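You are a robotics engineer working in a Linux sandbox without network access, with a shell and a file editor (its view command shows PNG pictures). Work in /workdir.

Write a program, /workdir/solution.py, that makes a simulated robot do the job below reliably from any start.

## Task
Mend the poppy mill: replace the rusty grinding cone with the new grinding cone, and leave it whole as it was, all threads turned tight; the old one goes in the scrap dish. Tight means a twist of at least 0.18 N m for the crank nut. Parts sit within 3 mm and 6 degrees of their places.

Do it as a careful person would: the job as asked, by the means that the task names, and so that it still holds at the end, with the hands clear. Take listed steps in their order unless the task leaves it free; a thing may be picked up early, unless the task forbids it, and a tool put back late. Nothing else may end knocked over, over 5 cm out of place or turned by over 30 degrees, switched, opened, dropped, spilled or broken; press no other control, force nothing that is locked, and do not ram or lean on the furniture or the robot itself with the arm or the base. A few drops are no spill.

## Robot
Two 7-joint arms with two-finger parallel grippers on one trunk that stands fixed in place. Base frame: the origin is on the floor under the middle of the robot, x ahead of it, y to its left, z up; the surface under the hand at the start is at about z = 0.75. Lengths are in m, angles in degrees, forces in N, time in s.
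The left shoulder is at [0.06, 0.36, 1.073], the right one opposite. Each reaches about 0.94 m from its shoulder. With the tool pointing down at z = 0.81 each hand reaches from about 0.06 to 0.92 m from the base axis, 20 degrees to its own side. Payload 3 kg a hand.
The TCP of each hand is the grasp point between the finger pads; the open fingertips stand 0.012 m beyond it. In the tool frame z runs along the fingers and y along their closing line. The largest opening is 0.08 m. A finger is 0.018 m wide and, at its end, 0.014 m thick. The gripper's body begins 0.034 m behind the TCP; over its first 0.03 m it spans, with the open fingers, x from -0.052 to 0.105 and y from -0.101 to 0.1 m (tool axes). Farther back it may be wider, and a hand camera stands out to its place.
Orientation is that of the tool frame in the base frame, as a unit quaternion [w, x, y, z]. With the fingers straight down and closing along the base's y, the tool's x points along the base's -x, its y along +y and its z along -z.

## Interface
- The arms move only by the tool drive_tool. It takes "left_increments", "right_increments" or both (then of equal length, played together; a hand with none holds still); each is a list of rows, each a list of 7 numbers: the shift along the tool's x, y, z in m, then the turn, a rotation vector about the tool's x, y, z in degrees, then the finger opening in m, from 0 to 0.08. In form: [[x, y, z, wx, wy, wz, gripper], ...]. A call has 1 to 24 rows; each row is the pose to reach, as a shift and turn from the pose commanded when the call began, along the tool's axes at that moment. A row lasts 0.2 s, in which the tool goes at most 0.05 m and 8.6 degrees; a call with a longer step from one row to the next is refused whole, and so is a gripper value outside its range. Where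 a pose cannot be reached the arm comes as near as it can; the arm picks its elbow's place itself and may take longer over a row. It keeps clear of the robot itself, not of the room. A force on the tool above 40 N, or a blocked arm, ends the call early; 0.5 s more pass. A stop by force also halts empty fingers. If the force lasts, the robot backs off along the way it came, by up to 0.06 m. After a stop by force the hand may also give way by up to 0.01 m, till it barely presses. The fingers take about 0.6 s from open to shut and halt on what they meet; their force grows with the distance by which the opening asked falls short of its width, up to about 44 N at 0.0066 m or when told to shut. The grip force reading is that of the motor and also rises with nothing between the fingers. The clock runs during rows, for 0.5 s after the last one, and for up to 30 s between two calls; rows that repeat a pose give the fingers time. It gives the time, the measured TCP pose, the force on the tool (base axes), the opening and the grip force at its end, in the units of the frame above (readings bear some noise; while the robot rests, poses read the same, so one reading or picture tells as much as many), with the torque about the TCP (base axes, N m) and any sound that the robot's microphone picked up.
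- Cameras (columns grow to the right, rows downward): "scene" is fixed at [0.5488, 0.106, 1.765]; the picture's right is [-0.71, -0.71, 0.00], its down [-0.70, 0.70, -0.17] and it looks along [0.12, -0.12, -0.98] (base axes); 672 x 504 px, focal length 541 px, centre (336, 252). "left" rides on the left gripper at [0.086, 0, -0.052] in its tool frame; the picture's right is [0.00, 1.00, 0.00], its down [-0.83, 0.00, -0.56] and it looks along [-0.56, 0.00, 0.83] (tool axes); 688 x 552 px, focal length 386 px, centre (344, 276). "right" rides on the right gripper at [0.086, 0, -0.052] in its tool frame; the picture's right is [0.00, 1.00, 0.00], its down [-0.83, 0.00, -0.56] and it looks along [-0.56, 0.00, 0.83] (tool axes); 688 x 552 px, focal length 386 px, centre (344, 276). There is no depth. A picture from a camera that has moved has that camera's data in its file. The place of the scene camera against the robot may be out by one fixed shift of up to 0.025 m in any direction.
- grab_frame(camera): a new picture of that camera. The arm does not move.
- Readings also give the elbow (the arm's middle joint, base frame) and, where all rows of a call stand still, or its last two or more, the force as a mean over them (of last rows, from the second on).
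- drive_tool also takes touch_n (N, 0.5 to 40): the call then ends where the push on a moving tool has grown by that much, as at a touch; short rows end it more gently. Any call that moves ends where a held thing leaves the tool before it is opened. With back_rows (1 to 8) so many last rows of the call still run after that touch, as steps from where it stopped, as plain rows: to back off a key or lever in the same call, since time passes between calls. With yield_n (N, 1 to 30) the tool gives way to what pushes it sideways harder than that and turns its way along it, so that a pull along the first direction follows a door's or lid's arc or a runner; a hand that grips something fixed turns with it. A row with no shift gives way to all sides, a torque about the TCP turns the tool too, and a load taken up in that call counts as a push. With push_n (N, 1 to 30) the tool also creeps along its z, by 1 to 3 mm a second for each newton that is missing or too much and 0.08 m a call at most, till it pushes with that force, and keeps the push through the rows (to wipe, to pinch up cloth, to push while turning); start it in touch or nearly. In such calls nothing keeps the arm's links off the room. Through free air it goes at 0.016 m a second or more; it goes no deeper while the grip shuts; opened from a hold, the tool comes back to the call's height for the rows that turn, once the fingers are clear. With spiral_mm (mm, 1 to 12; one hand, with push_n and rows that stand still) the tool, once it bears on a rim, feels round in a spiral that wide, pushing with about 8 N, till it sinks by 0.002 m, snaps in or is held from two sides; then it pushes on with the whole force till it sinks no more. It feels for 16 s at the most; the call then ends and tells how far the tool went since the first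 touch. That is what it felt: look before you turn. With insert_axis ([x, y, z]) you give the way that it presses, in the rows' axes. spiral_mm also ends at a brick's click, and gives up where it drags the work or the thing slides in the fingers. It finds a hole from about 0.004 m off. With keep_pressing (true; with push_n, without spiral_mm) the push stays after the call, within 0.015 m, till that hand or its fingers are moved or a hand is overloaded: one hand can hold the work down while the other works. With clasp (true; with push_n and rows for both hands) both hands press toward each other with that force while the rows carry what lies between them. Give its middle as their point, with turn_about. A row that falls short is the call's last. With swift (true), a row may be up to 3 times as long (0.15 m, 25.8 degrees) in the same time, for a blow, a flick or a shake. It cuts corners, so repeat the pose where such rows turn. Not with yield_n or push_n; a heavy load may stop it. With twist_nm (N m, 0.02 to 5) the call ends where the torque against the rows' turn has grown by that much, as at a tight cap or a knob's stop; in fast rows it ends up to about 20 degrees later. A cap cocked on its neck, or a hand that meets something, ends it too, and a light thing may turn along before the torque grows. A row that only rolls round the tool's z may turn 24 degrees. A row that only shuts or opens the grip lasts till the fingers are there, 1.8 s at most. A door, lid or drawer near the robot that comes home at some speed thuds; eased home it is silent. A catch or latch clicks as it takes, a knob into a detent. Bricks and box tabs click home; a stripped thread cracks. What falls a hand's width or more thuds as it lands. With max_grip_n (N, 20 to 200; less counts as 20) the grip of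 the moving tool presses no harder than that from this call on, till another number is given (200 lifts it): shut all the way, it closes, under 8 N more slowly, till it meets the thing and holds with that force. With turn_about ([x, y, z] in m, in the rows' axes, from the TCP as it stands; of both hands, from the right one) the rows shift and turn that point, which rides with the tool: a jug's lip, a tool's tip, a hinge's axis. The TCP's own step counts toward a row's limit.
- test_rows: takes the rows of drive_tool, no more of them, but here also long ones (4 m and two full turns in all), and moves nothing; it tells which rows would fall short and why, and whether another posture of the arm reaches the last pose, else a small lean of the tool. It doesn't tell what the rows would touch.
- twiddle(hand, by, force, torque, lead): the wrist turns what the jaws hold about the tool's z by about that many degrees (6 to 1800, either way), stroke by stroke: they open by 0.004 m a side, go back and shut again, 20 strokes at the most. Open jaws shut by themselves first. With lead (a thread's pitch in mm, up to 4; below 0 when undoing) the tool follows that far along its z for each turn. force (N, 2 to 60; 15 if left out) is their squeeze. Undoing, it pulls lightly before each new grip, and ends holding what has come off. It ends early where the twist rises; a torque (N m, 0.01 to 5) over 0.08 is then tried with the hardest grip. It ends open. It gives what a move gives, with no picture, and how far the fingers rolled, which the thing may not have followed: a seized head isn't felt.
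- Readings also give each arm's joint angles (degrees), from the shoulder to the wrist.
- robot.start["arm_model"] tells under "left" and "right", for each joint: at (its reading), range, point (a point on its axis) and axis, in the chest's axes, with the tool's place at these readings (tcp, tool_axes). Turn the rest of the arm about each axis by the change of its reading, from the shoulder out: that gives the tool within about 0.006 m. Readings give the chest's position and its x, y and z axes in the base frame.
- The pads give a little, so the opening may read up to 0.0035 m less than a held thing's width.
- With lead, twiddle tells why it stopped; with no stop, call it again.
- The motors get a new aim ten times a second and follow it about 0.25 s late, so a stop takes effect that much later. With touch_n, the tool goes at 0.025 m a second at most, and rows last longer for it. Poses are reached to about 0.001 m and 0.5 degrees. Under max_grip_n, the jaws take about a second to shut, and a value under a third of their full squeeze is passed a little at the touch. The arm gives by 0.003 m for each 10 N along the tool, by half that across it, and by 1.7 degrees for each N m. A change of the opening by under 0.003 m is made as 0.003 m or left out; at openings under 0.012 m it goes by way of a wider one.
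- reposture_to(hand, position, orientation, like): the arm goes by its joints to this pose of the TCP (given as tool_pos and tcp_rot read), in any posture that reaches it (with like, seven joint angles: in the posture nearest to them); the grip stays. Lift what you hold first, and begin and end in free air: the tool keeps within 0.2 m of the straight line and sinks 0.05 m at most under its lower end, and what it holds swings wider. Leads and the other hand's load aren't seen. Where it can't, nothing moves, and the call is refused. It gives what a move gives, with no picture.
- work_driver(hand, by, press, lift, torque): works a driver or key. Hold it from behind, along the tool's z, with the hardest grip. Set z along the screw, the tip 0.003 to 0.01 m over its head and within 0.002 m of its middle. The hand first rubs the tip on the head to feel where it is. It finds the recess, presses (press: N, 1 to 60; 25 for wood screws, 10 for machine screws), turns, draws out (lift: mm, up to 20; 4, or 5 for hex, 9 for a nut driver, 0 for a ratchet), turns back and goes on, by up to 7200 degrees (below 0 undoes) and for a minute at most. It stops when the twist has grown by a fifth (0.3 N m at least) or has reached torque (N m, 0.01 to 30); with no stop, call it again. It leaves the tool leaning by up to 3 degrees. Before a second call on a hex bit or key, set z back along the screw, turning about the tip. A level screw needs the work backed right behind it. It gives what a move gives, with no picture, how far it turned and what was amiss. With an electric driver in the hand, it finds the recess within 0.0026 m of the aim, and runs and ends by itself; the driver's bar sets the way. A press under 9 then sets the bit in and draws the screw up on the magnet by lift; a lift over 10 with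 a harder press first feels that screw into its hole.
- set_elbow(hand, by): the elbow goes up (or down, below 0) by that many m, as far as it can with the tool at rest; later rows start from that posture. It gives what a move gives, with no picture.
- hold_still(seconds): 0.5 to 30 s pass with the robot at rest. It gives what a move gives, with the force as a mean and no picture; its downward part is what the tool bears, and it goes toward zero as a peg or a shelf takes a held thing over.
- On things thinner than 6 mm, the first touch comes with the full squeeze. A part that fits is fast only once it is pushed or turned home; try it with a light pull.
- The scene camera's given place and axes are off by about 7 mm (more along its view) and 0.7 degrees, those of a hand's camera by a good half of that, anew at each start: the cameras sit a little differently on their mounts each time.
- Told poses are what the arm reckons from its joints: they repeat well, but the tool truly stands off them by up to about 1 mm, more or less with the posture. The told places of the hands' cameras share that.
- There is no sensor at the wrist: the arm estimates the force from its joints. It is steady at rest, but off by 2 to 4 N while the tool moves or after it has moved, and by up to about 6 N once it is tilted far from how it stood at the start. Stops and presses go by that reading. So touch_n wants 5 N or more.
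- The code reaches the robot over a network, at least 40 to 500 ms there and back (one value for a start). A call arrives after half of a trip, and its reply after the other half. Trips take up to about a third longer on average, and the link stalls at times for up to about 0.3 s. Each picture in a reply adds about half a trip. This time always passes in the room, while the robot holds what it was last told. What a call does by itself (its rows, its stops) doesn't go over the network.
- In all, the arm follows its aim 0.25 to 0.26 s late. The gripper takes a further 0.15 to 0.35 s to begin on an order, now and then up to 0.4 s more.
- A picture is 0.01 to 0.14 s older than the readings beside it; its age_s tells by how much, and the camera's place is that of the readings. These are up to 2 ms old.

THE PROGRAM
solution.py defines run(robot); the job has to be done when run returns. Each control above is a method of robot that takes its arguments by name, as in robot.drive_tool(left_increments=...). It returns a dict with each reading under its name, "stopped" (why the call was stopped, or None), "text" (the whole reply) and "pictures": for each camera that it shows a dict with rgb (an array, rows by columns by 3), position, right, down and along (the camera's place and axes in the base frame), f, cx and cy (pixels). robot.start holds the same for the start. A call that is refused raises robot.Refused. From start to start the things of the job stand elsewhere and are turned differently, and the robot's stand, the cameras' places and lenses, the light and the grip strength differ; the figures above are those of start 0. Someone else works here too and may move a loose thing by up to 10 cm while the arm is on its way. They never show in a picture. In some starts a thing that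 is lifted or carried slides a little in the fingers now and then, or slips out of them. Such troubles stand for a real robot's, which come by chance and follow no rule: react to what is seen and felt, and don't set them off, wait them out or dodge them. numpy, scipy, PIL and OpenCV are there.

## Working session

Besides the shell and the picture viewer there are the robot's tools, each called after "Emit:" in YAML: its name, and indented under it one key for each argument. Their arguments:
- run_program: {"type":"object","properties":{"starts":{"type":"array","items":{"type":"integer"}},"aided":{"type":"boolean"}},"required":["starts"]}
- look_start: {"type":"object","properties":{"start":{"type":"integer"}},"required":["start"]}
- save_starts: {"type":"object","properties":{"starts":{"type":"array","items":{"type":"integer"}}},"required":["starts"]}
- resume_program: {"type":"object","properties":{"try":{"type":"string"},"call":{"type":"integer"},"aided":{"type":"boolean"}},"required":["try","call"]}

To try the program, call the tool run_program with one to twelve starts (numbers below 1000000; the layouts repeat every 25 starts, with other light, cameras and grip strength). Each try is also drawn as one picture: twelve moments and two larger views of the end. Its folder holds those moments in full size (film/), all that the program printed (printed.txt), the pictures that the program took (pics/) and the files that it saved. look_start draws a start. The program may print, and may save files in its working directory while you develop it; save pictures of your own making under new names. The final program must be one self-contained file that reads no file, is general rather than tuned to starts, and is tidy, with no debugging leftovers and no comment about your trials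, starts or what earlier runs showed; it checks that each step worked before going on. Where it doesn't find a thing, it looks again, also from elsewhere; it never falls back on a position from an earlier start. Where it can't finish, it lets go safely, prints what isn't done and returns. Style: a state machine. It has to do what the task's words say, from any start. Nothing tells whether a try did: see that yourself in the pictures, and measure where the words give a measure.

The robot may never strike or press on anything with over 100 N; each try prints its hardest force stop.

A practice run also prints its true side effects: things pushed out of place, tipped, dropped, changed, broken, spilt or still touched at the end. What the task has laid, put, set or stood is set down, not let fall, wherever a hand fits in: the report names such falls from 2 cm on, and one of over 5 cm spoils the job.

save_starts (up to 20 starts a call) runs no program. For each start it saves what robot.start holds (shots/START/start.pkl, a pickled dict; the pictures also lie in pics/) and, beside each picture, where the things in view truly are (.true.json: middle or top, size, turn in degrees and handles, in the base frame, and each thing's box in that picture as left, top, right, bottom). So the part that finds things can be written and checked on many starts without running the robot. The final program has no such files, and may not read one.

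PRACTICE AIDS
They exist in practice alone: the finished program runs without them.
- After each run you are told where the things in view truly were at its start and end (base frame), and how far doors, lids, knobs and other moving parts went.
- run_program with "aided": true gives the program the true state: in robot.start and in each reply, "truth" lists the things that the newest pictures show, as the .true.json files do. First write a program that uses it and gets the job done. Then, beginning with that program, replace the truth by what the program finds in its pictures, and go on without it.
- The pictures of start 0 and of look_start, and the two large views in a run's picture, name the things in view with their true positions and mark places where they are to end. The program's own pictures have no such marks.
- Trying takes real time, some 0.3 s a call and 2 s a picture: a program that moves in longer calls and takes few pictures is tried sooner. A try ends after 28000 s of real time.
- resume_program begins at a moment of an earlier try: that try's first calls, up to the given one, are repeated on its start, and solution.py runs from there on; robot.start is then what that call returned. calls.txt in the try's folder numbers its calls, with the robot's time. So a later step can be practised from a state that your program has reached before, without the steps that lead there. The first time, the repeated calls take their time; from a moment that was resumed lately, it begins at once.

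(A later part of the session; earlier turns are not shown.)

```bash
cd /workdir/dev/src; cat 70_job*
```

```text
# ---------------------------------------------------------------- the job

BOARD_TOP = 0.762
NUT_OPENING = 0.040
THREAD_START = 8 * MM
TIGHT_ENOUGH, TIGHTEN_TO = 0.28, 0.40
MOST_STATES, MOST_MISHAPS = 400, 40


class Job:
    """The state machine: each state is a method that returns the next one, or None at the end."""

    def __init__(self, robot):
        self.robot, self.bench = robot, Bench()
        self.arms = [Arm(robot, side) for side in ("left", "right")]
        self.arm = self.worker = self.arms[0]
        self.scene = self.scene_camera = None
        self.part = self.delivery = None
        self.threaded = self.tight = True
        self.mishaps = 0

    def run(self):
        state = self.survey
        try:
            for _ in range(MOST_STATES):
                try:
                    state = state()
                except Slipped:
                    state = self.after_slip
                except (Blocked, self.robot.Refused):
                    state = self.back_off
                if state is None:
                    return print("The mill is mended and the rusty cone lies in the scrap dish.")
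            raise Stuck("it takes too many tries")
        except Stuck as reason:
            self.give_up(reason)

    # ---- moving and looking

    def mishap(self, what):
        self.mishaps += 1
        print(what)
        if self.mishaps > MOST_MISHAPS:
            raise Stuck(what)

    def retire(self, arm):
        if span(arm.aim.p, arm.rest.p) > 0.01:
            arm.rise_to(BOARD_TOP + 0.22)
            arm.go(arm.rest, 0.048)

    def use(self, arm):
        if arm is not self.arm:
            self.retire(self.arm)
        self.arm = arm
        return arm

    def travel(self, goal, opening=None, settle=1):
        """Up, across and down to a pose, no higher than the things on the way need."""
        arm = self.arm
        z = self.bench.travel_height(arm, goal, opening or arm.opening)
        arm.rise_to(z)
        if z > goal.p[2] + MM:
            arm.go(arm.within_reach(goal.at_height(z)))
        arm.go(goal, opening=opening, settle=settle)

    def overview(self):
        """A picture of the scene with the arms out of the way."""
        for arm in self.arms:
            self.retire(arm)
        picture = self.robot.grab_frame(camera="scene")["pictures"]["scene"]
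        return View(picture, self.scene_camera or told_camera(picture))

    def look_at(self, place, height, yaw=0):
        """A picture of a place from that height over it, with the hand turned by yaw from straight out."""
        arm = self.arm
        tool = pointing_down(place + UP * height, arm.bearing(place) + yaw)
        self.travel(arm.within_reach(tool.nudged(vec(0.15 * height, 0, 0, 0, 0, 0))), 0.05)
        return arm.look()

    def nearest_arm(self, place):
        return min(self.arms, key=lambda arm: span(arm.shoulder, place))

    def check_hold(self):
        """Takes a picture and finds how the held part now sits in the fingers."""
        arm = self.arm
        view = arm.look()
        quality, hold = measure_hold(view, arm.part, arm.hold)
        if quality > SURE:
            arm.hold = hold
        return view

    # ---- states: getting to know the bench

    def survey(self):
        for _ in range(2):
            self.scene = self.overview()
            self.bench.mill, quality = find_mill(self.scene, BOARD_TOP)
            if quality > SURE:
                return self.measure
        for arm in self.arms:
            self.use(arm).go(pointing_down(vec(0.6, 0.1 * arm.sense, 1.1), 0), settle=1)
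            self.bench.mill, quality = find_mill(arm.look(), BOARD_TOP)
            if quality > SURE:
                return self.measure
        raise Stuck("the mill is nowhere to be seen")

    def measure(self):
        """Measures the mill from close by, and by it the cameras."""
        bench = self.bench
        self.use(self.nearest_arm(bench.mill.p))
        view = self.look_at(bench.mill.p - vec(0.05, 0, 0), 0.25)
        mill, quality = fit_mill(view, bench.mill.at_height(BOARD_TOP), 0.04)
        if quality < SURE:
            self.mishap("The mill doesn't show where it was expected.")
            return self.survey
        bench.mill = mill
        for part in bench.parts[:4]:
            part.pose = bench.home(part)
        arm = self.worker = self.use(self.nearest_arm(mill.p))
        views = []
        for yaw in (80, 0, -80):
            self.travel(pointing_down(mill.p + UP * 0.19, arm.bearing(mill.p) + yaw), NUT_OPENING)
            views.append(arm.look())
        arm.eye, bench.mill = measure_mill(views, views[0].tool.inverse() @ views[0].camera, mill)
        for part in bench.parts[:4]:
            part.pose = bench.home(part)
        seen = fit_mill(self.scene, bench.mill, 0.04)[0]
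        self.scene.camera = self.scene_camera = calibrate_scene(self.scene, seen, bench.mill)
        return self.take_stock

    def take_stock(self):
        bench, scene = self.bench, self.scene
        bench.board = find_board(scene, bench.mill)
        dish, quality = find_dish(scene, bench.mill.p[2])
        bench.dish = dish if quality > SURE else None
        others = bench.things()
        cones = [pose for _, pose in hunt(scene, CONE, [Pose(bench.mill.p)], 0.36, 30, 1.0)
                 if in_workspace(pose.p) and span(pose.p, bench.mill.p) > 0.09]
        cone = max(cones, key=lambda pose: judge(bench.new, [scene], pose, others))
        bench.new.pose = cone.at_height(bench.ground(cone.p))
        return self.choose

    # ---- state: what comes next

    def choose(self):
        bench = self.bench
        for part in bench.parts:
            if part.pose is None:
                self.part = part
                return self.search
        if bench.dish is None:
            return self.seek_dish
        order = [bench.new, bench.bridge, bench.crank, bench.nut]
        if not bench.in_dish(bench.rusty):
            self.part, self.delivery = bench.rusty, self.scrap
            above = order[1:] if not bench.clear_of_mill(bench.rusty) else []
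        else:
            order = list(itertools.dropwhile(bench.at_home, order))
            if order == [bench.nut] and bench.on_spindle(bench.nut) or not order and not self.tight:
                return self.screw
            if not order:
                return self.inspect
            self.part, self.delivery, above = order[0], self.fit, order[1:]
        in_the_way = [part for part in above if not bench.clear_of_mill(part)]
        if in_the_way:
            self.part, self.delivery = max(in_the_way, key=lambda part: part.pose(part.middle)[2]), self.park
        return self.unscrew if self.part is bench.nut and self.threaded else self.pick

    # ---- states: the nut

    def surround_nut(self):
        """Brings the open fingers round the nut on the spindle."""
        arm, bench = self.use(self.worker), self.bench
        place = bench.mill.at_height(bench.nut.pose.p[2] + bench.nut.grip).p
        yaw = (arm.aim @ FLIP).yaw if span(arm.aim.p, place) < 0.02 else arm.bearing(place)
        tool = pointing_down(place, yaw)
        self.travel(tool.raised(0.03), NUT_OPENING, 0)
        if arm.feel(-UP * 0.03, 10) > 2 * MM:
            raise Blocked
        return arm

    def has_nut(self):
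        return abs(self.arm.gap - self.bench.nut.width) < 3.5 * MM

    def unscrew(self):
        arm, nut = self.surround_nut(), self.bench.nut
        self.tight = False
        for _ in range(14):
            arm.regrip(-1, NUT_OPENING)
            if not self.has_nut():
                raise Blocked
            degrees = arm.roll_room(1)
            arm.roll_by(degrees, THREAD_PITCH * degrees / 360)
            nut.pose = nut.pose.raised(THREAD_PITCH * degrees / 360)
            if nut.pose.p[2] > self.bench.home(nut).p[2] + THREAD_START:
                turning = arm.aim
                if not arm.go(turning.raised(5 * MM), 2 * MM, touch_n=8):
                    self.threaded = False
                    arm.part, arm.hold, nut.pose = nut, turning.inverse() @ nut.pose, None
                    return self.lift
                arm.go(turning)
        raise Stuck("the crank nut doesn't come off")

    def screw(self):
        arm, nut = self.surround_nut(), self.bench.nut
        home = self.bench.home(nut).p[2]
        self.threaded = True
        while nut.pose.p[2] > home - 2.5 * MM:
            arm.regrip(1, NUT_OPENING)
            if not self.has_nut():
                raise Blocked
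            left = (nut.pose.p[2] - home) / THREAD_PITCH * 360
            if left > 5 * 360:
                arm.go(arm.aim.raised(-0.8 * MM))
            degrees, before = arm.roll_room(-1) - 30, arm.aim
            stopped = arm.roll_by(-degrees, -THREAD_PITCH * degrees / 360, 23.5 if left > 700 else 12,
                                  **({} if left > 1000 else {"twist_nm": 0.25}))
            nut.pose = nut.pose.raised(arm.aim.p[2] - before.p[2])
            if stopped and self.tighten():
                self.tight, nut.pose = True, self.bench.home(nut)
                arm.go(backed(arm.aim, HOVER))
                return self.choose
            arm.aim = pointing_down(self.bench.mill.at_height(nut.pose.p[2] + nut.grip).p, (arm.aim @ FLIP).yaw)
        self.mishap("The crank nut hasn't come tight.")
        raise Blocked

    def tighten(self):
        """Turns the nut on in small steps and lets go; tells whether it took the twist."""
        arm, twists = self.arm, []
        for _ in range(int(min(arm.roll_room(-1) + 6, 40) / 4)):
            arm.roll_by(-4)
            lag = wrap((arm.pose @ FLIP).yaw - (arm.aim @ FLIP).yaw)
            twists.append((arm.twist + lag / 2) / 2)
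            if len(twists) > 1 and np.mean(twists[-2:]) > TIGHTEN_TO:
                break
        arm.grip(NUT_OPENING)
        return len(twists) > 1 and np.mean(twists[-2:]) > TIGHT_ENOUGH

    # ---- states: taking a part

    def pick(self):
        bench, part = self.bench, self.part
        arms = [self.worker] + [arm for arm in self.arms if arm is not self.worker]
        for looks in range(5):
            plan = bench.plan_grasp(part, arms)
            if plan is None:
                raise Stuck(f"no hand gets at the {part.name}")
            arm, tool, opening = plan
            hover = backed(tool, HOVER)
            if looks and arm is self.arm and np.linalg.norm(hover.p - arm.aim.p) < 0.012 \
                    and np.abs(hover.R - arm.aim.R).max() < 0.3:
                break
            self.use(arm)
            self.travel(hover, opening)
            if not self.confirm(part, 0.015):
                return self.choose
        arm.go(backed(tool, HOVER - 0.01), opening=opening)
        if arm.feel(tool.p - arm.aim.p, 10) > 2 * MM:
            part.spurned.append((arm, tool))
            raise Blocked
        arm.grip(0.0)
        if abs(arm.gap - part.width) > 3.5 * MM:
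            part.spurned.append((arm, tool))
            arm.grip(opening)
            raise Blocked
        arm.part, arm.hold, part.pose = part, arm.pose.inverse() @ part.pose, None
        return self.lift

    def confirm(self, part, radius):
        """Looks whether the part lies where it is thought to; if not, it counts as lost."""
        bench, views = self.bench, [self.arm.look()]
        if bench.on_spindle(part):
            quality, pose = recognise_on_spindle(bench, part, views)
            if part.shape is CONE and not bench.at_home(bench.bridge) and quality < SURE:
                quality, pose = 1.0, bench.home(part)
        else:
            quality, pose = recognise(bench, part, views, part.pose, radius, part.pose.tilt > 3)
        part.last_seen, part.pose = part.pose.p, pose if quality > SURE else None
        if part.pose is None:
            self.mishap(f"The {part.name} isn't where it was expected.")
        return part.pose is not None

    def lift(self):
        """Draws the held part off the spindle, or up from where it lay."""
        arm, mill = self.arm, self.bench.mill
        held = arm.aim @ arm.hold
        if span(held.p, mill.p) < 5 * MM:
            if arm.feel(UP * (mill.p[2] + SPINDLE_TIP + 0.012 - held.p[2]), 20) > 2 * MM:
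                raise Blocked
        else:
            arm.go(arm.aim.raised(0.02), 0.01)
        self.check_hold()
        return self.delivery

    # ---- states: putting a part

    def lower(self, tool):
        """Sets the held part down with the tool at about that pose, and draws back."""
        arm, part = self.arm, self.arm.part
        arm.go(tool.raised(0.008), 0.012)
        if arm.feel(-UP * 0.012, 6, 2 * MM) > 0.008:
            arm.go(arm.aim.raised(0.01))
        part.pose = tool @ arm.hold
        part.spurned = []
        arm.let_go(part.width + 0.016)
        arm.go(backed(arm.aim, HOVER), settle=1)
        self.confirm(part, 0.012)
        return self.choose

    def approach(self, plan):
        """Carries the part to just over where plan() puts the tool, minding slides on the way."""
        for looks in range(4):
            tool = plan()
            if tool is None or looks and span(tool.p, self.arm.aim.p) < 0.012 and np.abs(tool.R - self.arm.aim.R).max() < 0.3:
                break
            self.travel(tool.raised(0.025))
            view = self.check_hold()
            if self.delivery == self.scrap and not self.check_dish(view):
                return None
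        return tool

    def park(self):
        self.delivery = self.park
        tool = self.approach(lambda: self.bench.parking(self.arm, self.worker, self.scene))
        if tool is None:
            raise Stuck(f"there is no room for the {self.part.name}")
        return self.lower(tool)

    def check_dish(self, view):
        arm, bench = self.arm, self.bench
        others = [(MILL, bench.mill), (arm.part.shape, arm.pose @ arm.hold)]
        dish, quality = fit_dish(view, Pose(bench.dish.p), 0.02, others)
        bench.dish = dish if quality > SURE else None
        return bench.dish is not None

    def scrap(self):
        tool = self.approach(lambda: self.bench.scrapping(self.arm))
        return self.park if tool is None else self.lower(tool)

    def fit(self):
        """Lowers the held part over the spindle onto its seat."""
        arm, bench, part = self.arm, self.bench, self.arm.part
        seat = part.seat + THREAD_START * (part is bench.nut)
        for attempt in range(5):
            for looks in range(4):
                tool = bench.fitting(arm)
                if tool is None:
                    return self.park
                if looks and np.linalg.norm(tool.p - arm.pose.p) < 3 * MM and np.abs(tool.R - arm.pose.R).max() < 0.05:
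                    break
                self.travel(tool) if span(tool.p, arm.aim.p) > 0.02 else arm.go(tool, 0.01, settle=1)
                view = self.check_hold()
            held = [(part.shape, arm.pose @ arm.hold)] + bench.things()[3:]
            mill = refine([view], MILL, bench.mill, spread(1, 0.2, 0, 0.3), held, (4, 3, 2))
            tool = mill @ bench.mill.inverse() @ tool
            arm.place_exactly(tool)
            depth = (tool @ arm.hold).p[2] - mill.p[2] - seat
            free = bench.sinking(arm, tool, depth + 1.5 * MM)
            left = arm.feel(-UP * free, 7, 3 * MM)
            if free - left > min(free, depth) - 2.5 * MM:
                part.pose, part.spurned = bench.mill.raised(seat), []
                arm.let_go(part.width + 0.010)
                arm.go(arm.aim.raised(HOVER), 0.02, settle=1)
                self.confirm(part, 0.0)
                return self.choose
            self.mishap(f"The {part.name} met something on its way to its seat.")
            arm.go(tool, 0.01)
        return self.park

    # ---- states: mishaps

    def after_slip(self):
        arm, part = self.arm, self.arm.part
        part.last_seen, part.spurned = (arm.pose @ arm.hold).p, []
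        arm.part = arm.hold = None
        self.mishap(f"The {part.name} slipped out of the fingers.")
        arm.rise_to(self.bench.mill.p[2] + 0.22)
        return self.choose

    def back_off(self):
        arm, part = self.arm, self.part
        self.mishap("A move was stopped short.")
        if arm.part:
            arm.go(arm.within_reach(arm.aim.raised(0.02)), 0.01)
            self.check_hold()
            return self.lift
        if arm.opening < 0.01 and part:
            arm.grip(part.width + 0.012)
        arm.go(arm.within_reach(backed(arm.aim, HOVER)), 0.01)
        if part and part.pose:
            part.last_seen, part.pose = part.pose.p, None
        return self.choose if self.bench.board else self.survey

    def search(self):
        bench, part = self.bench, self.part
        if self.search_at(part.last_seen):
            return self.choose
        known = [(other.shape, other.pose) for other in bench.parts if other.pose]
        for place in changes(self.scene, self.overview(), bench.mill.p[2], known)[:4]:
            if self.search_at(place):
                return self.choose
        raise Stuck(f"the {part.name} is nowhere to be seen")

    def search_at(self, place):
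        bench, part = self.bench, self.part
        place = vec(place[0], place[1], bench.ground(place))
        near_mill = span(place, bench.mill.p) < 0.1
        place[2] += 0.09 * near_mill
        arm = self.use(self.worker if span(self.worker.shoulder, place) < 0.83 else self.nearest_arm(place))
        views = [self.look_at(place, 0.14, yaw) for yaw in (40, -40)]
        others = bench.things(part)
        fits = [recognise_on_spindle(bench, part, views)] if near_mill else []
        for askew in (False, True):
            if max([0] + [quality for quality, _ in fits]) < 0.72:
                for _, pose in spot(bench, part, views[-1], place, 0.08 if askew else 0.12, askew):
                    pose = settle(part, views, pose, others, True)
                    fits.append((judge(part, views, pose, others), pose))
        quality, pose = max(fits, key=lambda fit: fit[0])
        part.pose = pose if quality > SURE else None
        return part.pose is not None

    def seek_dish(self):
        bench = self.bench
        dish, quality = find_dish(self.overview(), bench.mill.p[2])
        for side in (1, -1):
            if quality < SURE:
                place = bench.mill.p + vec(-0.05, 0.2 * side, 0)
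                self.use(self.nearest_arm(place))
                dish, quality = find_dish(self.look_at(place, 0.26), bench.mill.p[2])
        if quality < SURE:
            raise Stuck("the scrap dish is nowhere to be seen")
        bench.dish = dish
        return self.choose

    # ---- states: the end

    def inspect(self):
        for arm in self.arms:
            self.retire(arm)
        return None

    def give_up(self, reason):
        bench = self.bench
        try:
            if self.arm.part:
                self.park()
            for arm in self.arms:
                self.retire(arm)
        except (Stuck, Blocked, Slipped, self.robot.Refused):
            pass
        print(f"Not finished: {reason}.")


def run(robot):
    Job(robot).run()
```

```bash
cd /workdir; cat dev/prod.py dev/mont.py dev/t4.py dev/t6.py dev/mock.py; ls runs/011_start18; 
```

```text
import glob,pickle,json,time,sys,os
for _f in sorted(glob.glob('/workdir/dev/src/*.py')): exec(compile(open(_f).read(),_f,'exec'))
np.set_printoptions(precision=2,suppress=True,linewidth=200)
def tool_of(r,h):
    q=r[h+'_tcp_rot']; return Pose(r[h+'_tool_pos'],Rotation.from_quat([*q[1:],q[0]]).as_matrix())
def drawv(v,items,sc=2,crop=None,text=None):
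    im=cv2.resize(np.clip(v.rgb*(0.75+0.25*v.free[...,None]),0,255).astype(np.uint8)[:,:,::-1].copy(),None,fx=sc,fy=sc,interpolation=cv2.INTER_CUBIC if sc>1 else cv2.INTER_AREA)
    for j,(sh,po) in enumerate(items):
        if po is None: continue
        for p in v.edges(sh,po)[1]: cv2.circle(im,(int(round((p[0]+.5)*sc-.5)),int(round((p[1]+.5)*sc-.5))),1,[(0,255,0),(255,0,255),(255,255,0),(0,0,255)][j%4],-1)
    if crop: im=im[int(crop[1]*sc):int(crop[3]*sc),int(crop[0]*sc):int(crop[2]*sc)].copy()
    if text: cv2.putText(im,text,(3,14),0,0.45,(0,255,0),1)
    return im
def sheet(ims,cols,out='/workdir/dev/m1.png'):
    h=max(i.shape[0] for i in ims); w=max(i.shape[1] for i in ims)
    ims=[cv2.copyMakeBorder(i,0,h-i.shape[0],0,w-i.shape[1],cv2.BORDER_CONSTANT) for i in ims]
    while len(ims)%cols: ims.append(np.zeros_like(ims[0]))
    cv2.imwrite(out,np.vstack([np.hstack(ims[i:i+cols]) for i in range(0,len(ims),cols)]))
def shot_truth(s):
    T={}
    for f in glob.glob(f'/workdir/shots/{s}/**/*.true.json',recursive=True):
        d=json.load(open(f)); d=d if isinstance(d,list) else d.get('things',d)
        for t in d: T[t['name']]=t
    return T
import sys,cv2,numpy as np
out=sys.argv[1]; cols=int(sys.argv[2]); sc=float(sys.argv[3])
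ims=[]
for f in sys.argv[4:]:
    crop=None
    if '@' in f:
        f,c=f.split('@'); crop=[int(v) for v in c.split(',')]
    im=cv2.imread(f)
    if crop: im=im[crop[1]:crop[3],crop[0]:crop[2]]
    im=cv2.resize(im,None,fx=sc,fy=sc,interpolation=cv2.INTER_CUBIC if sc>1 else cv2.INTER_AREA)
    cv2.putText(im,'/'.join(f.split('/')[-2:])[-34:],(3,14),0,0.45,(0,255,0),1)
    ims.append(im)
h=max(i.shape[0] for i in ims); w=max(i.shape[1] for i in ims)
ims=[cv2.copyMakeBorder(i,0,h-i.shape[0],0,w-i.shape[1],cv2.BORDER_CONSTANT) for i in ims]
while len(ims)%cols: ims.append(np.zeros_like(ims[0]))
cv2.imwrite(out,np.vstack([np.hstack(ims[i:i+cols]) for i in range(0,len(ims),cols)]))
from prod import *
def load(f,h,s):
    st=pickle.load(open(f'../shots/{s}/start.pkl','rb')); pic=st['pictures'][h]
    eye,sc=calibrate_eye(View(pic,told_camera(pic),tool_of(st,h),st[h+'_finger_gap']))
    d=pickle.load(open(f,'rb')); tool=Pose(d['p'],d['R'])
    return View(d,tool@eye,tool,d['gap']).masked(),{t['name']:t for t in d['truth'] or []}
if __name__=='__main__':
    b=Bench(); ims=[]
    for f,part,yaw in [('005_start0/n3',b.nut,0),('005_start0/c2',b.crank,-90),('005_start0/c3',b.crank,-90),('006_start0/b2',b.bridge,-90),('006_start0/r2',b.rusty,0),('006_start0/r3',b.rusty,0),('007_start0/k2',b.new,0),('007_start0/k5',b.bridge,-90),('007_start0/k8',b.crank,90),('007_start0/k11',b.nut,0),('007_start0/k1',b.new,0),('007_start0/k9',b.crank,90)]:
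        v,T=load(f'../runs/{f}.pkl','left',0)
        t=time.time(); best=None
        for y in ([yaw,yaw+180] if part is b.crank else [yaw]):
            hold=v.tool.inverse()@Pose(v.tool.p-UP*(part.grip+float(sys.argv[1])*MM+(.0075 if part.shape is CONE else 0)),about_z(y))
            r=measure_hold(v,part,hold)
            if best is None or r[0]>best[0]: best=r
        sc,hold=best; pose=v.tool@hold
        core=pose(Shape().circle(7, part.middle[2] / MM, 12).points)
        print(f,round(v.gap,4),round(sc,2),hold.p*1e3,round(pose.tilt,1),round(pose.yaw,1),round(time.time()-t,2),v.colour(core),np.percentile(v.rgb,95))
        ims.append(drawv(v,[(part.shape,pose)],1,(170,200,520,552),f))
    sheet(ims,4)
from t4 import *
def rect(v,pose,z,x0,x1,y0,y1,k=14):
    xs=np.arange(x0,x1,1/k); ys=np.arange(y0,y1,1/k)
    P=np.dstack([*np.meshgrid(xs,ys),np.full((len(ys),len(xs)),z)])*MM
    im=cv2.remap(np.clip(255*(v.rgb/255)**0.7,0,255).astype(np.uint8),v.project(pose(P)).astype(np.float32),None,cv2.INTER_CUBIC)[:,:,::-1].copy()
    for x in range(int(np.ceil(x0)),int(x1)):
        for y in range(int(np.ceil(y0)),int(y1)):
            if x%5==0 or y%5==0: cv2.circle(im,(int((x-x0)*k),int((y-y0)*k)),2 if x%5==0 and y%5==0 else 0,(0,255,0),-1)
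    return im
if __name__=='__main__':
    ims=[]
    for f,p in(('005_start0/c3',(765,20,916)),('005_start0/c0',(765,20,876)),('006_start0/c5',(501,281,750))):
        v,T=load(f'../runs/{f}.pkl','left',0); pose=Pose(vec(*p)*MM,about_z(-90))
        ims+=[rect(v,pose,14,-15,15,-15,15),rect(v,pose,5,20,50,-15,15),rect(v,pose,42,67,97,-15,15)]
    sheet(ims,3)
import prod; from prod import *
class Refused(Exception): pass
class Mock:
    Refused=Refused
    def __init__(s,n):
        s.start=pickle.load(open(f'../shots/{n}/start.pkl','rb')); s.T=shot_truth(n); s.o=dict(s.start); s.clock=0; s.calls=0
        s.pose={h:tool_of(s.start,h) for h in('left','right')}; s.gap={'left':.08,'right':.08}; s.turns=0; s.job=None; s.pics=0; s.notes=[]
    def reply(s,stopped=None):
        for h,p in s.pose.items():
            q=Rotation.from_matrix(p.R).as_quat(); s.o[h+'_tcp_rot']=[q[3],*q[:3]]; s.o[h+'_tool_pos']=p.p; s.o[h+'_finger_gap']=s.gap[h]
            arm=[a for a in s.job.arms if a.side==h][0]; s.o[h+'_joint angles']=[0]*6+[arm.wrist(p)]; s.o[h+'_wrist_torque']=[0,0,max(0,-s.turns*360*.02+.15)]
        s.o['stopped']=stopped; s.o['text']=''; s.calls+=1; return s.o
    def grab_frame(s,camera):
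        s.pics+=1; s.clock+=.3; pic=dict(s.start['pictures'][camera])
        if camera!='scene':
            c=s.pose[camera]@tool_of(s.start,camera).inverse()@told_camera(pic); pic.update(position=c.p,right=c.R[:,0],down=c.R[:,1],along=c.R[:,2])
        return dict(pictures={camera:pic})
    def drive_tool(s,**kw):
        h='left' if 'left_increments' in kw else 'right'; rows=np.array(kw[h+'_increments']); arm=[a for a in s.job.arms if a.side==h][0]; b=s.job.bench
        assert len(rows)<=24,len(rows); prev=np.zeros(7); p0=s.pose[h]; stop=None
        for r in rows:
            a=np.linalg.norm(turn_of(turn(prev[3:6]).T@turn(r[3:6]))); roll=np.abs(r[[0,1,3,4]]).max()<1e-9
            assert np.linalg.norm(r[:3]-prev[:3])<=.05 and a<=(24 if roll else 8.6),(r,prev,a)
            s.pose[h]=p=p0.nudged(r); s.clock+=.2 if 'touch_n' not in kw else max(.2,np.linalg.norm(r[:3]-prev[:3])/.025)
            j=backed(p,HAND_LENGTH).p-arm.shoulder; al=j@p.axis; st=np.hypot(np.linalg.norm(j-al*p.axis)-WRIST_OFFSET,al)
            if st>.7135 or not -209<arm.wrist(p)<119: s.notes.append(f'REACH {h} {p.p*1e3} {st:.4f} {arm.wrist(p):.0f}')
            part=s.job.part or b.nut; s.gap[h]=r[6] if r[6]>0 else part.width
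            if r[6]==0 and part is b.nut and s.job.threaded:
                s.turns+=-(r[5]-prev[5])/360
                if 'touch_n' in kw and r[2]<-.002 and s.turns<6.5: stop="row's line"; break
                if 'twist_nm' in kw and s.turns<0.02: s.turns=0; stop='torque'; break
            elif part is b.nut and not s.job.threaded: s.turns=6.4
            prev=r
        s.clock+=.8; return s.reply(stop)
def go(n,verbose=False,shift=None):
    r=Mock(n); T=r.T; mill=Pose((*T['crank nut']['centre'][:2],.762),about_z(-90)) if 'crank nut' in T else Pose((*T['poppy mill']['centre'][:2],.762),about_z(-90))
    cone=Pose(vec(*T['grinding cone']['centre'])-UP*.022) if 'grinding cone' in T else Pose(mill.p+vec(-.1,-.15,0)); dish=mill.shifted(vec(-.055,.205,0))
    if shift is not None: cone=cone.shifted(shift[0]); dish=dish.shifted(shift[1])
    prod.calibrate_eye=lambda v:(Pose((.086,0,-.052)),1); prod.find_mill=prod.fit_mill=lambda *a:(mill,1); prod.measure_mill=lambda v,e,m:(e,mill); prod.calibrate_scene=lambda v,*a:v.camera
    prod.find_board=lambda *a:mill.shifted(vec(.03,0,0)); prod.find_dish=prod.fit_dish=lambda *a:(dish,1); prod.hunt=lambda *a:[(1,cone)]; prod.judge=lambda *a:1
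    prod.recognise=lambda b,p,v,g,*a:(1,g); prod.recognise_on_spindle=lambda b,p,v:(1,p.pose); prod.measure_hold=lambda v,p,h:(1,h); prod.refine=lambda v,s,p,*a:p
    r.job=job=Job(r); log=[]
    for name in('pick','park','scrap','fit','unscrew','screw','lower'):
        def w(name=name,f=getattr(job,name)):
            def g(*a):
                t=time.time(); x=f(*a); log.append(f"{name}:{job.part.name[:7]}:{job.arm.side[0]}@{np.round(job.arm.aim.p*1e3).astype(int)}y{(job.arm.aim@FLIP).yaw:.0f}l{lean_of(job.arm.aim):.0f}({time.time()-t:.1f})"); return x
            return g
        if name!='scrap' and name!='park': setattr(job,name,w())
    t=time.time(); job.run(); print(n,mill.p[:2],cone.p[:2],f'calls {r.calls} pics {r.pics} clock {r.clock:.0f} cpu {time.time()-t:.0f}',len(log),r.notes[:2])
    if verbose: print(*log,sep='\n')
if __name__=='__main__':
    for n in map(int,sys.argv[1:]): go(n,len(sys.argv)<4)
calls.txt
film
film.png
log.txt
looks.pkl
pics
printed.txt
solution.py
```

```bash
cd /workdir/runs/011_start18; head -c 14000 log.txt | cut -c1-260
```

```text
[0 0] STATE survey None
[1 3]    l 7r [236.4 214.8  85.5] [0. 0. 0.] g80  -> [ 401.2  460.  1080.2] f[-0.9 -0.2 -0.3] tz0.06 gap80.0 gf0.1 q7 -10.6  
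[2 6]    r 6r [ 178.  -169.6   18.3] [ 0.   0.  -0.1] g80  -> [ 400.6 -460.  1079.7] f[-0.5  0.7 -0.1] tz0.21 gap80.0 gf0.1 q7 -10.6  
[3 6]   fit_mill q0.86 [764.5  41.1 772.8] y-89.8 t0.0 (0.5s)
[3 6] STATE measure None
[4 10]    l 14r [-280.8 -402.5   57.2] [ 0.  0. 26.] g50  -> [ 680.    58.4 1022.4] f[-0.4 -0.3  1.1] tz0.01 gap49.9 gf0.0 q7 3.0  
[5 10]   fit_mill q0.73 [762.2  21.8 761.9] y-89.6 t0.0 (0.5s)
[6 14]    l 12r [-88.8   3.6  70.9] [  0.    0.  -80.3] g40  -> [762.1  22.8 951.6] f[-0.1 -0.4  0.3] tz0.04 gap40.0 gf0.1 q7 78.9  
[8 17]    l 12r [-0. -0.  0.] [ 0.  0. 80.] g40  -> [762.4  22.9 952.1] f[-0.5 -0.7 -0.6] tz0.09 gap40.0 gf0.0 q7 2.6  
[10 20]    l 12r [0. 0. 0.] [ 0.  0. 80.] g40  -> [762.3  23.1 951.8] f[-0.9 -0.6 -0.6] tz0.08 gap40.0 gf0.1 q7 -73.8  
[11 20]   measure_mill [762.5  21.6 762. ] y-89.7 t0.0 was [762.2  21.8 761.9] y-89.6 t0.0 eye moved [-0.3  0.2  0.1] true [0.765, 0.02, 0.832] (0.2s)
[11 20]   fit_mill q0.86 [764.5  41.  773. ] y-89.8 t0.0 (0.4s)
[11 20] STATE take_stock None
[11 20]   find_board [790.9  22.9 762. ] y-89.8 t0.0 (0.1s)
[11 20]   fit_dish q1.00 [705.  223.6 769. ] y-0.3 t0.0 true [0.71, 0.225, 0.771] (0.0s)
[11 20]   fit_dish q0.28 [ 663.4 -178.2  762. ] y24.3 t0.0 true [0.71, 0.225, 0.771] (0.0s)
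[11 20]   fit_dish q0.27 [ 809.6 -259.3  762. ] y0.5 t0.0 true [0.71, 0.225, 0.771] (0.0s)
[11 20]   fit_dish q0.42 [673.4  89.  763.2] y-14.4 t0.0 true [0.71, 0.225, 0.771] (0.0s)
[11 20]   fit_dish q0.31 [894.4 -95.2 761.9] y0.4 t0.0 true [0.71, 0.225, 0.771] (0.0s)
[11 20] STATE unscrew crank nut
[12 23]    l 1r [-0.1  0.4 17.9] [ 0.  0. -0.] g40  -> [762.3  22.7 933.8] f[-0.9 -0.7 -0.7] tz0.18 gap40.0 gf0.0 q7 -73.5  
[13 25]    l 8r [ 0.  0. 30.] [ 0.  0. -0.] g40 {'touch_n': 10} -> [762.6  22.6 903.9] f[-0.6 -1.   0.5] tz0.08 gap40.0 gf0.0 q7 -73.2  
[14 28]    l 9r [0. 0. 0.] [  0.    0.  126.8] g0  -> [762.7  23.  903.7] f[0.3 1.5 0.6] tz-0.02 gap27.0 gf29.2 q7 -194.7  
[15 32]    l 13r [ 0.   0.  -1.1] [   0.     0.  -304.7] g0  -> [764.3  24.3 904.7] f[ 2.4  2.7 -0.1] tz0.12 gap25.4 gf29.4 q7 94.7  
[16 36]    l 16r [0. 0. 0.] [  0.    0.  294.7] g0  -> [763.4  23.9 904.7] f[ 1.5  0.3 -0.2] tz0.0 gap27.4 gf28.6 q7 -185.5  
[17 39]    l 13r [ 0.  0. -1.] [   0.     0.  -295.5] g0  -> [764.1  24.1 905.9] f[ 0.6  2.4 -0.8] tz0.15 gap27.4 gf28.4 q7 95.9  
[18 44]    l 16r [0. 0. 0.] [  0.    0.  295.9] g0  -> [763.3  23.8 906.4] f[2.9 1.7 0.7] tz0.12 gap25.9 gf28.9 q7 -185.6  
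[19 48]    l 13r [ 0.  0. -1.] [   0.     0.  -295.6] g0  -> [763.6  24.  907.4] f[ 4.8  0.9 -0.2] tz0.12 gap25.4 gf28.6 q7 95.1  
[20 53]    l 16r [0. 0. 0.] [  0.    0.  295.1] g0  -> [763.2  23.9 906.4] f[ 1.2  1.  -0.5] tz0.05 gap27.2 gf28.9 q7 -185.3  
[21 56]    l 13r [ 0.  0. -1.] [   0.     0.  -295.3] g0  -> [763.6  23.9 907.4] f[ 1.6  2.6 -0.4] tz0.12 gap27.2 gf29.2 q7 95.0  
[22 61]    l 16r [0. 0. 0.] [  0.   0. 295.] g0  -> [763.3  23.6 908.4] f[2.  0.7 0.1] tz0.01 gap26.2 gf28.5 q7 -185.3  
[23 64]    l 13r [ 0.  0. -1.] [   0.     0.  -295.3] g0  -> [763.2  22.8 909.3] f[ 0.8  1.9 -0.4] tz0.03 gap25.4 gf28.7 q7 95.0  
[24 69]    l 16r [0. 0. 0.] [  0.   0. 295.] g0  -> [763.2  23.2 908.8] f[ 1.5  1.  -0.1] tz0.06 gap27.2 gf28.7 q7 -184.8  
[25 72]    l 13r [ 0.  0. -1.] [   0.     0.  -294.8] g0  -> [763.3  23.3 909.8] f[ 0.8  1.1 -0.4] tz0.15 gap27.2 gf28.7 q7 94.8  
[26 78]    l 16r [0. 0. 0.] [  0.    0.  294.8] g0  -> [762.9  23.5 910.3] f[ 1.2  0.5 -0.4] tz0.1 gap26.2 gf29.3 q7 -185.1  
[27 81]    l 13r [ 0.  0. -1.] [   0.     0.  -295.1] g0  -> [763.3  22.8 911.3] f[ 1.3  2.  -1.1] tz0.04 gap25.4 gf29.0 q7 95.4  
[28 86]    l 16r [0. 0. 0.] [  0.    0.  295.4] g0  -> [763.3  23.4 910.7] f[ 1.4  0.8 -0.6] tz0.06 gap27.2 gf29.1 q7 -185.4  
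[29 89]    l 13r [ 0.  0. -1.] [   0.     0.  -295.4] g0  -> [763.   23.  912.2] f[1.5 2.2 0.3] tz0.01 gap27.2 gf28.7 q7 95.1  
[30 90]    l 3r [ 0.  0. -5.] [0. 0. 0.] g0 {'touch_n': 8} -> [762.7  22.5 917.3] f[-0.1  0.1 -0.1] tz0.03 gap27.2 gf29.1 q7 94.9  
[30 90] STATE lift crank nut
[31 92]    l 3r [  0.    0.  -10.8] [0. 0. 0.] g0 {'touch_n': 20} -> [762.9  22.4 927.7] f[-0.9 -0.9 -0.4] tz0.13 gap27.2 gf28.9 q7 94.9  
[32 92]   measure_hold crank nut q0.87 was [ 0.  0. 14.] now [ 0.1  0.1 13.4] t0.1 [762.7  22.  914.4] y-89.8 t0.0 ERR [-0.3 -0.   0.4] true [763.  22. 922.] y122.0 t0 (0.2s)
[32 92] STATE park crank nut
[33 96]    l 14r [ 35.5 187.7  -0.4] [  0.1   0.1 105.1] g0  -> [572.5  42.3 928. ] f[-0.6 -0.9 -0.4] tz0.01 gap27.2 gf29.0 q7 2.2  
[34 97]    l 5r [  0.    0.3 140. ] [ 0. -0.  0.] g0  -> [572.8  41.9 788.3] f[ 0.  -0.3  0. ] tz0.05 gap27.2 gf29.3 q7 3.5  
[35 97]   measure_hold crank nut q0.75 was [ 0.1  0.1 13.4] now [ 0.4  0.  13.2] t0.3 [572.2  41.9 775.3] y165.1 t0.1 ERR [-0.8 -0.1  0.3] true [573.  42. 783.] y17.0 t0 (0.2s)
[36 98]    l 2r [-0.3  0.1 17.2] [ 0.1 -0.2  0. ] g0  -> [573.1  42.  771. ] f[-0.2 -0.7 -0.7] tz0.07 gap27.2 gf29.0 q7 3.7  
[37 100]    l 7r [ 0.  0. 12.] [-0.  0. -0.] g0 {'touch_n': 6} -> [573.9  41.3 763.3] f[ 0.  -0.2 -0.4] tz0.04 gap27.2 gf29.1 q7 3.7 stopped in row 7 (left hand): the force on the tool changed by as much as was asked; the commanded pose now li 
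[38 102]    l 3r [0. 0. 4.] [-0.  0. -0.] g0 {'touch_n': 6} -> [573.5  41.6 763.3] f[ 0.6 -0.4 -0.2] tz-0.04 gap27.2 gf28.8 q7 3.7 stopped in row 3 (left hand): the force on the tool changed by as much as was asked; the commanded pose now li 
[39 103]    l 1r [0. 0. 0.] [0. 0. 0.] g43  -> [573.6  41.6 763.3] f[ 0.7 -0.5 -0.5] tz-0.02 gap43.2 gf0.2 q7 3.7  
[40 104]    l 3r [  0.   0. -45.] [0. 0. 0.] g43  -> [573.2  41.6 808.2] f[-0.7 -1.  -1.1] tz0.05 gap43.2 gf0.0 q7 3.3  
[41 104]   recognise crank nut q0.97 [573.2  41.6 750.3] y165.2 t0.2 ERR [ 0.2 -0.4  0.3] true [573.  42. 758.] y17.0 t0 col[16.1 14.  12.1] (0.1s)
[41 104] STATE pick crank
[42 106]    l 4r [  -0.5   -0.3 -120. ] [-0.  0. -0.] g43  -> [572.5  42.1 928.4] f[ 0.1 -0.9 -1.2] tz-0.04 gap43.2 gf0.2 q7 2.0  
[43 108]    l 9r [-171.8   83.1   -6.3] [-0.   0.3 57.8] g42  -> [762.6  21.9 934.3] f[-1.   0.4  0.2] tz0.02 gap43.2 gf0.0 q7 -59.8  
[44 108]   recognise_on_spindle crank q0.91 [762.9  21.8 875.7] y-88.1 t0.6 ERR [ 0.1 -0.5 -0.1] true [764. -19. 897.] y-89.0 t0 col[46.6 39.3 27.8] (0.3s)
[45 110]    l 1r [ 0.4 -0.1 10.3] [-0.6 -0.2 -1.6] g42  -> [762.6  22.  924.8] f[-0.3 -0.5  0.3] tz0.1 gap43.2 gf0.2 q7 -57.8  
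[46 112]    l 9r [ 0. -0. 35.] [ 0. -0. -0.] g42 {'touch_n': 10} -> [763.   22.1 889.6] f[-0.3 -1.9  0. ] tz0.24 gap43.2 gf0.1 q7 -57.6  
[47 114]    l 1r [0. 0. 0.] [0. 0. 0.] g0  -> [763.1  22.2 889.8] f[-0.5 -1.6  0.2] tz0.24 gap21.6 gf29.0 q7 -57.6  
[47 114] STATE lift crank
[48 116]    l 10r [ -0.2   0.4 -38.3] [ 0. -0.  0.] g0 {'touch_n': 20} -> [763.3  22.5 928.4] f[ 0.7 -0.7 -1.5] tz-0.01 gap21.6 gf29.2 q7 -57.9  
[49 116]   measure_hold crank q0.85 was [-0.3 -0.3 14.1] now [ 0.2 -0.  13.8] t0.3 [763.4  22.8 914.8] y-88.6 t0.5 ERR [ 0.3 -0.6  0.9] true [764. -18. 935.] y-89.0 t0 (0.3s)
[49 116] STATE park crank
[50 120]    l 12r [ 108.6 -267.6   -3.7] [ -0.    0.6 -89. ] g0  -> [491.9 121.6 928.7] f[-0.5 -0.3 -1.2] tz0.14 gap21.6 gf29.0 q7 30.7  
[51 121]    l 5r [  0.6  -0.3 140. ] [-0. -0.  0.] g0  -> [491.6 122.4 788.5] f[-0.7 -0.3 -1. ] tz0.05 gap21.6 gf29.2 q7 33.4  
[52 121]   measure_hold crank q0.87 was [ 0.2 -0.  13.8] now [ 0.5 -0.  13.7] t0.6 [490.8 122.1 775.2] y0.4 t0.3 ERR [ 0.2 -0.5  0.2] true [532. 123. 796.] y0.0 t1 (0.3s)
[53 123]    l 2r [-0.2 -0.1 17.2] [-0.2 -0.2 -0.1] g0  -> [492.  122.2 771.3] f[ 0.1 -0.9 -1. ] tz0.09 gap21.6 gf29.1 q7 33.6  
[54 125]    l 7r [ 0.1 -0.1 12. ] [ 0. -0. -0.] g0 {'touch_n': 6} -> [492.3 121.9 763.7] f[-1.3 -0.9  0. ] tz0.07 gap21.6 gf29.4 q7 33.8 stopped in row 7 (left hand): the force on the tool changed by as much as was asked; the commanded pose now li 
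[55 126]    l 3r [ 0.  -0.   4.3] [ 0. -0. -0.] g0 {'touch_n': 6} -> [492.3 122.  763.7] f[-1.5 -0.7  0.1] tz0.09 gap21.6 gf29.1 q7 33.8 stopped in row 3 (left hand): the force on the tool changed by as much as was asked; the commanded pose now li 
[56 127]    l 1r [0. 0. 0.] [0. 0. 0.] g38  -> [492.3 122.  763.6] f[-1.4 -0.6  0.1] tz0.07 gap37.6 gf0.2 q7 33.8  
[57 128]    l 3r [  0.  -0. -45.] [0. 0. 0.] g38  -> [491.7 121.9 809. ] f[ 0.2 -1.3 -0.4] tz-0.04 gap37.6 gf0.1 q7 33.0  
[58 128]   recognise crank q0.94 [491.2 121.9 750.3] y0.6 t0.2 ERR [-0.3  0.2  0.1] true [533. 122. 771.] y0.0 t0 col[69.4 62.6 51.3] (0.2s)
[58 128] STATE pick bearing bridge
[59 130]    l 4r [  -1.     0.6 -120. ] [ 0. -0. -0.] g38  -> [491.4 121.7 928.9] f[-0.4 -0.4  0.2] tz0.01 gap37.6 gf0.0 q7 30.7  
[60 133]    l 12r [-269.1 -104.5    1.6] [ 0.6  0.1 90.7] g38  -> [762.4  21.6 929. ] f[-0.5 -1.6 -0.8] tz-0.09 gap37.6 gf0.2 q7 -59.3  
[61 135]    l 2r [-0.   0.   6.2] [ 0. -0. -0.] g42  -> [762.4  21.5 922.6] f[-0.4 -0.5 -0.9] tz-0.04 gap41.6 gf0.0 q7 -59.2  
[62 135]   recognise_on_spindle bearing bridge q0.83 [762.7  21.8 866.1] y-89.4 t0.2 ERR [-0.3 -1.2 -0.4] true [763.  23. 871.] y-89.0 t0 col[49.9 31.2  6.3] (0.1s)
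[63 136]    l 1r [ 0.   0.3 10.9] [ 0.   0.2 -0.2] g42  -> [763.   22.  911.7] f[-1.3 -1.1  0.2] tz-0.04 gap41.6 gf0.0 q7 -59.2  
[64 138]    l 9r [ 0.  0. 35.] [ 0. -0.  0.] g42 {'touch_n': 10} -> [762.9  22.  876.7] f[-0.6 -0.8 -0.8] tz0.06 gap41.6 gf0.1 q7 -58.9  
[65 140]    l 1r [0. 0. 0.] [0. 0. 0.] g0  -> [762.9  22.1 876.8] f[ 0.1 -0.6 -0.3] tz0.02 gap21.8 gf28.4 q7 -58.6  
[65 140] STATE lift bearing bridge
[66 143]    l 13r [  0.1  -0.  -48.2] [ 0. -0.  0.] g0 {'touch_n': 20} -> [763.2  21.8 924.9] f[-1.1 -1.3 -2.6] tz0.03 gap21.8 gf28.8 q7 -58.9  
[67 143]   measure_hold bearing bridge q0.87 was [-0.3 -0.2 10.7] now [ 0.6 -0.   9.6] t0.1 [763.2  22.7 915.8] y-89.1 t0.2 ERR [ 0.2 -0.3  1.3] true [763.  23. 919.] y-89.0 t0 (0.2s)
[67 143] STATE park bearing bridge
[68 145]    l 1r [ 0.  -0.  -4.8] [ 0. -0.  0.] g0  -> [763.2  22.1 929.7] f[-0.4  0.2 -2. ] tz0.03 gap21.8 gf28.7 q7 -59.0  
[69 147]    l 6r [ -38.4 -230.2    0.1] [ -0.   -0.2 -44.5] g0  -> [532.8 -18.7 929.9] f[ 0.4 -0.9 -0.8] tz-0.02 gap21.8 gf28.8 q7 -2.5  
[70 148]    l 5r [  0.   -0.1 145. ] [-0. -0.  0.] g0  -> [533.5 -18.4 784.8] f[-0.7  0.6 -1.3] tz0.06 gap21.8 gf28.9 q7 0.7  
[71 148]   measure_hold bearing bridge q0.97 was [ 0.6 -0.   9.6] now [0.4 0.  9.7] t0.0 [533.3 -18.1 775.7] y-44.4 t0.2 ERR [ 0.3 -0.1  1.2] true [533. -18. 779.] y-44.0 t0 (0.2s)
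[72 150]    l 2r [ 0.2 -0.1 16.8] [0.  0.  0.3] g0  -> [533.3 -18.4 767.6] f[ 0.5 -0.7 -0.6] tz0.02 gap21.8 gf29.6 q7 1.0  
[73 152]    l 7r [-0. -0. 12.] [ 0. -0. -0.] g0 {'touch_n': 6} -> [533.6 -18.8 762.3] f[-0.3 -1.3 -0.1] tz0.06 gap21.8 gf29.4 q7 1.2 stopped in row 6 (left hand): the force on the tool changed by as much as was asked; the commanded pose now li 
[74 153]    l 4r [-0.  -0.   6.5] [ 0. -0. -0.] g0 {'touch_n': 6} -> [533.5 -18.8 762.3] f[ 0.  -1.4 -0.2] tz0.02 gap21.8 gf28.9 q7 1.2 stopped in row 4 (left hand): the force on the tool changed by as much as was asked; the commanded pose now li 
[75 154]    l 1r [0. 0. 0.] [0. 0. 0.] g38  -> [533.4 -18.8 762.3] f[-0.2 -1.2  0.4] tz0.08 gap37.8 gf0.0 q7 1.0  
[76 156]    l 3r [  0.   0. -45.] [0. 0. 0.] g38  -> [533.7 -18.3 807.3] f[-0.9 -0.3 -0.7] tz0.16 gap37.8 gf0.0 q7 0.1  
[77 156]   recognise bearing bridge q0.99 [532.7 -18.5 750.4] y-44.8 t0.3 ERR [-0.2 -0.5  0.9] true [533. -18. 754.] y-45.0 t0 col[59.4 36.4  7. ] (0.2s)
[77 156] STATE pick rusty grinding cone
[78 159]    l 4r [   0.    0. -120.] [ 0. -0. -0.] g38  -> [532.9 -17.8 927.1] f[-0.6 -1.2 -1.4] tz0.1 gap37.8 gf0.0 q7 -2.5  
[79 161]    l 6r [-133.1  191.5   -0. ] [ 0.  -0.  -0.2] g38  -> [763.1  21.2 926.9] f[-1.1 -0.8  0.9] tz-0.02 gap37.8 gf0.0 q7 -16.9  
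[80 162]    l 2r [ 0. -0. 13.] [-0.  0.  0.] g38  -> [763.2  21.2 914.5] f[ 0.  -0.5  0.8] tz-0.06 gap37.8 gf0.2 q7 -16.7  
[81 162]   recognise_on_spindle rusty grinding cone q0.69 [762.5  21.5 821.7] y-89.7 t0.4 ERR [-0.5 -1.4 -0.3] true [763.  23. 844.] y-89.0 t0 col[29.9 17.3 12.1] (0.1s)
[82 164]    l 1r [ 0.   0.4 10. ] [ 0.4 -0.1 -0. ] g38  -> [763.1  21.7 904.4] f[-0.4 -0.5  0.6] tz0.03 gap37.8 gf0.1 q7 -16.6  
[83 166]    l 9r [ 0.  0. 35.] [ 0. -0. -0.] g38 {'touch_n': 10} -> [763.3  21.6 869.4] f[-0.5 -0.5  0.8] tz0.0 gap37.8 gf0.0 q7 -16.5  
[84 168]    l 1r [0. 0. 0.] [0. 0. 0.] g0  -> [763.5  21.9 869.3] f[0.4 0.4 0.1] tz-0.11 gap17.4 gf28.4 q7 -16.4  
[84 168] STATE lift rusty grinding cone
[85 172]    l 21r [ -0.1  -0.5 -80.7] [ 0. -0. -0.] g0 {'touch_n': 20} -> [763.2  21.7 950. ] f[-1.3 -0.6 -1.6] tz0.1 gap17.4 gf28.6 q7 -16.7  
[86 174]    l 3r [ -0.   -0.1 -11.5] [ 0. -0. -0.] g0 {'touch_n': 20} -> [763.2  21.7 961.2] f[-1.3 -1.4 -0.9] tz0.12 gap17.4 gf28.7 q7 -16.8  
[87 174]   measure_hold rusty grinding cone q0.83 was [ 0.4 -0.8 47.6] now [ 0.9  0.2 47.3] t0.3 [762.5  22.3 914.5] y-89.6 t0.1 ERR [-0.5  0.3  0.5] true [763.  22. 936.] y-89.0 t0 (0.2s)
[87 174] STATE scrap rusty grinding cone
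[88 175]    l 1r [-0.  -0.  -3.5] [ 0. -0. -0.] g0  -> [763.1  21.7 965.6] f[-0.3 -0.5 -1.9] tz0.12 gap17.4 gf29.4 q7 -16.8  
[89 176]    l 6r [182.7 102.   -0.9] [-0.1 -0.1  0. ] g0  -> [706.  222.7 964.6] f[-0.5 -0.8 -0.3] tz0.12 gap17.4 gf29.7 q7 -30.9  
[90 178]    l 5r [  0.3   0.5 120. ] [-0. -0.  0.] g0  -> [706.2 222.7 844.8] f[-0.4 -0.5 -1.4] tz0.12 gap17.4 gf29.0 q7 -29.8  
[91 178]   measure_hold rusty grinding cone q0.86 was [ 0.9  0.2 47.3] now [ 0.9  0.3 47.3] t0.4 [705.3 223.3 797.9] y-89.6 t0.1 ERR [ 0.3 -0.7  0.9] true [705. 224. 819.] y-89.0 t0 (0.2s)
[91 178]   fit_dish q0.77 [706.6 229.3 768.4] y-2.3 t0.0 true [0.71, 0.225, 0.771] (0.1s)
[92 180]    l 2r [ 3.   5.2 17.6] [ 0.1  0.  -0. ] g0  -> [707.7 229.  828. ] f[ 0.5 -0.6 -0.7] tz0.23 gap17.4 gf29.3 q7 -30.2  
[93 181]    l 7r [ 0.   0.1 12. ] [ 0. -0.  0.] g0 {'touch_n': 6} -> [707.3 228.7 815. ] 
```

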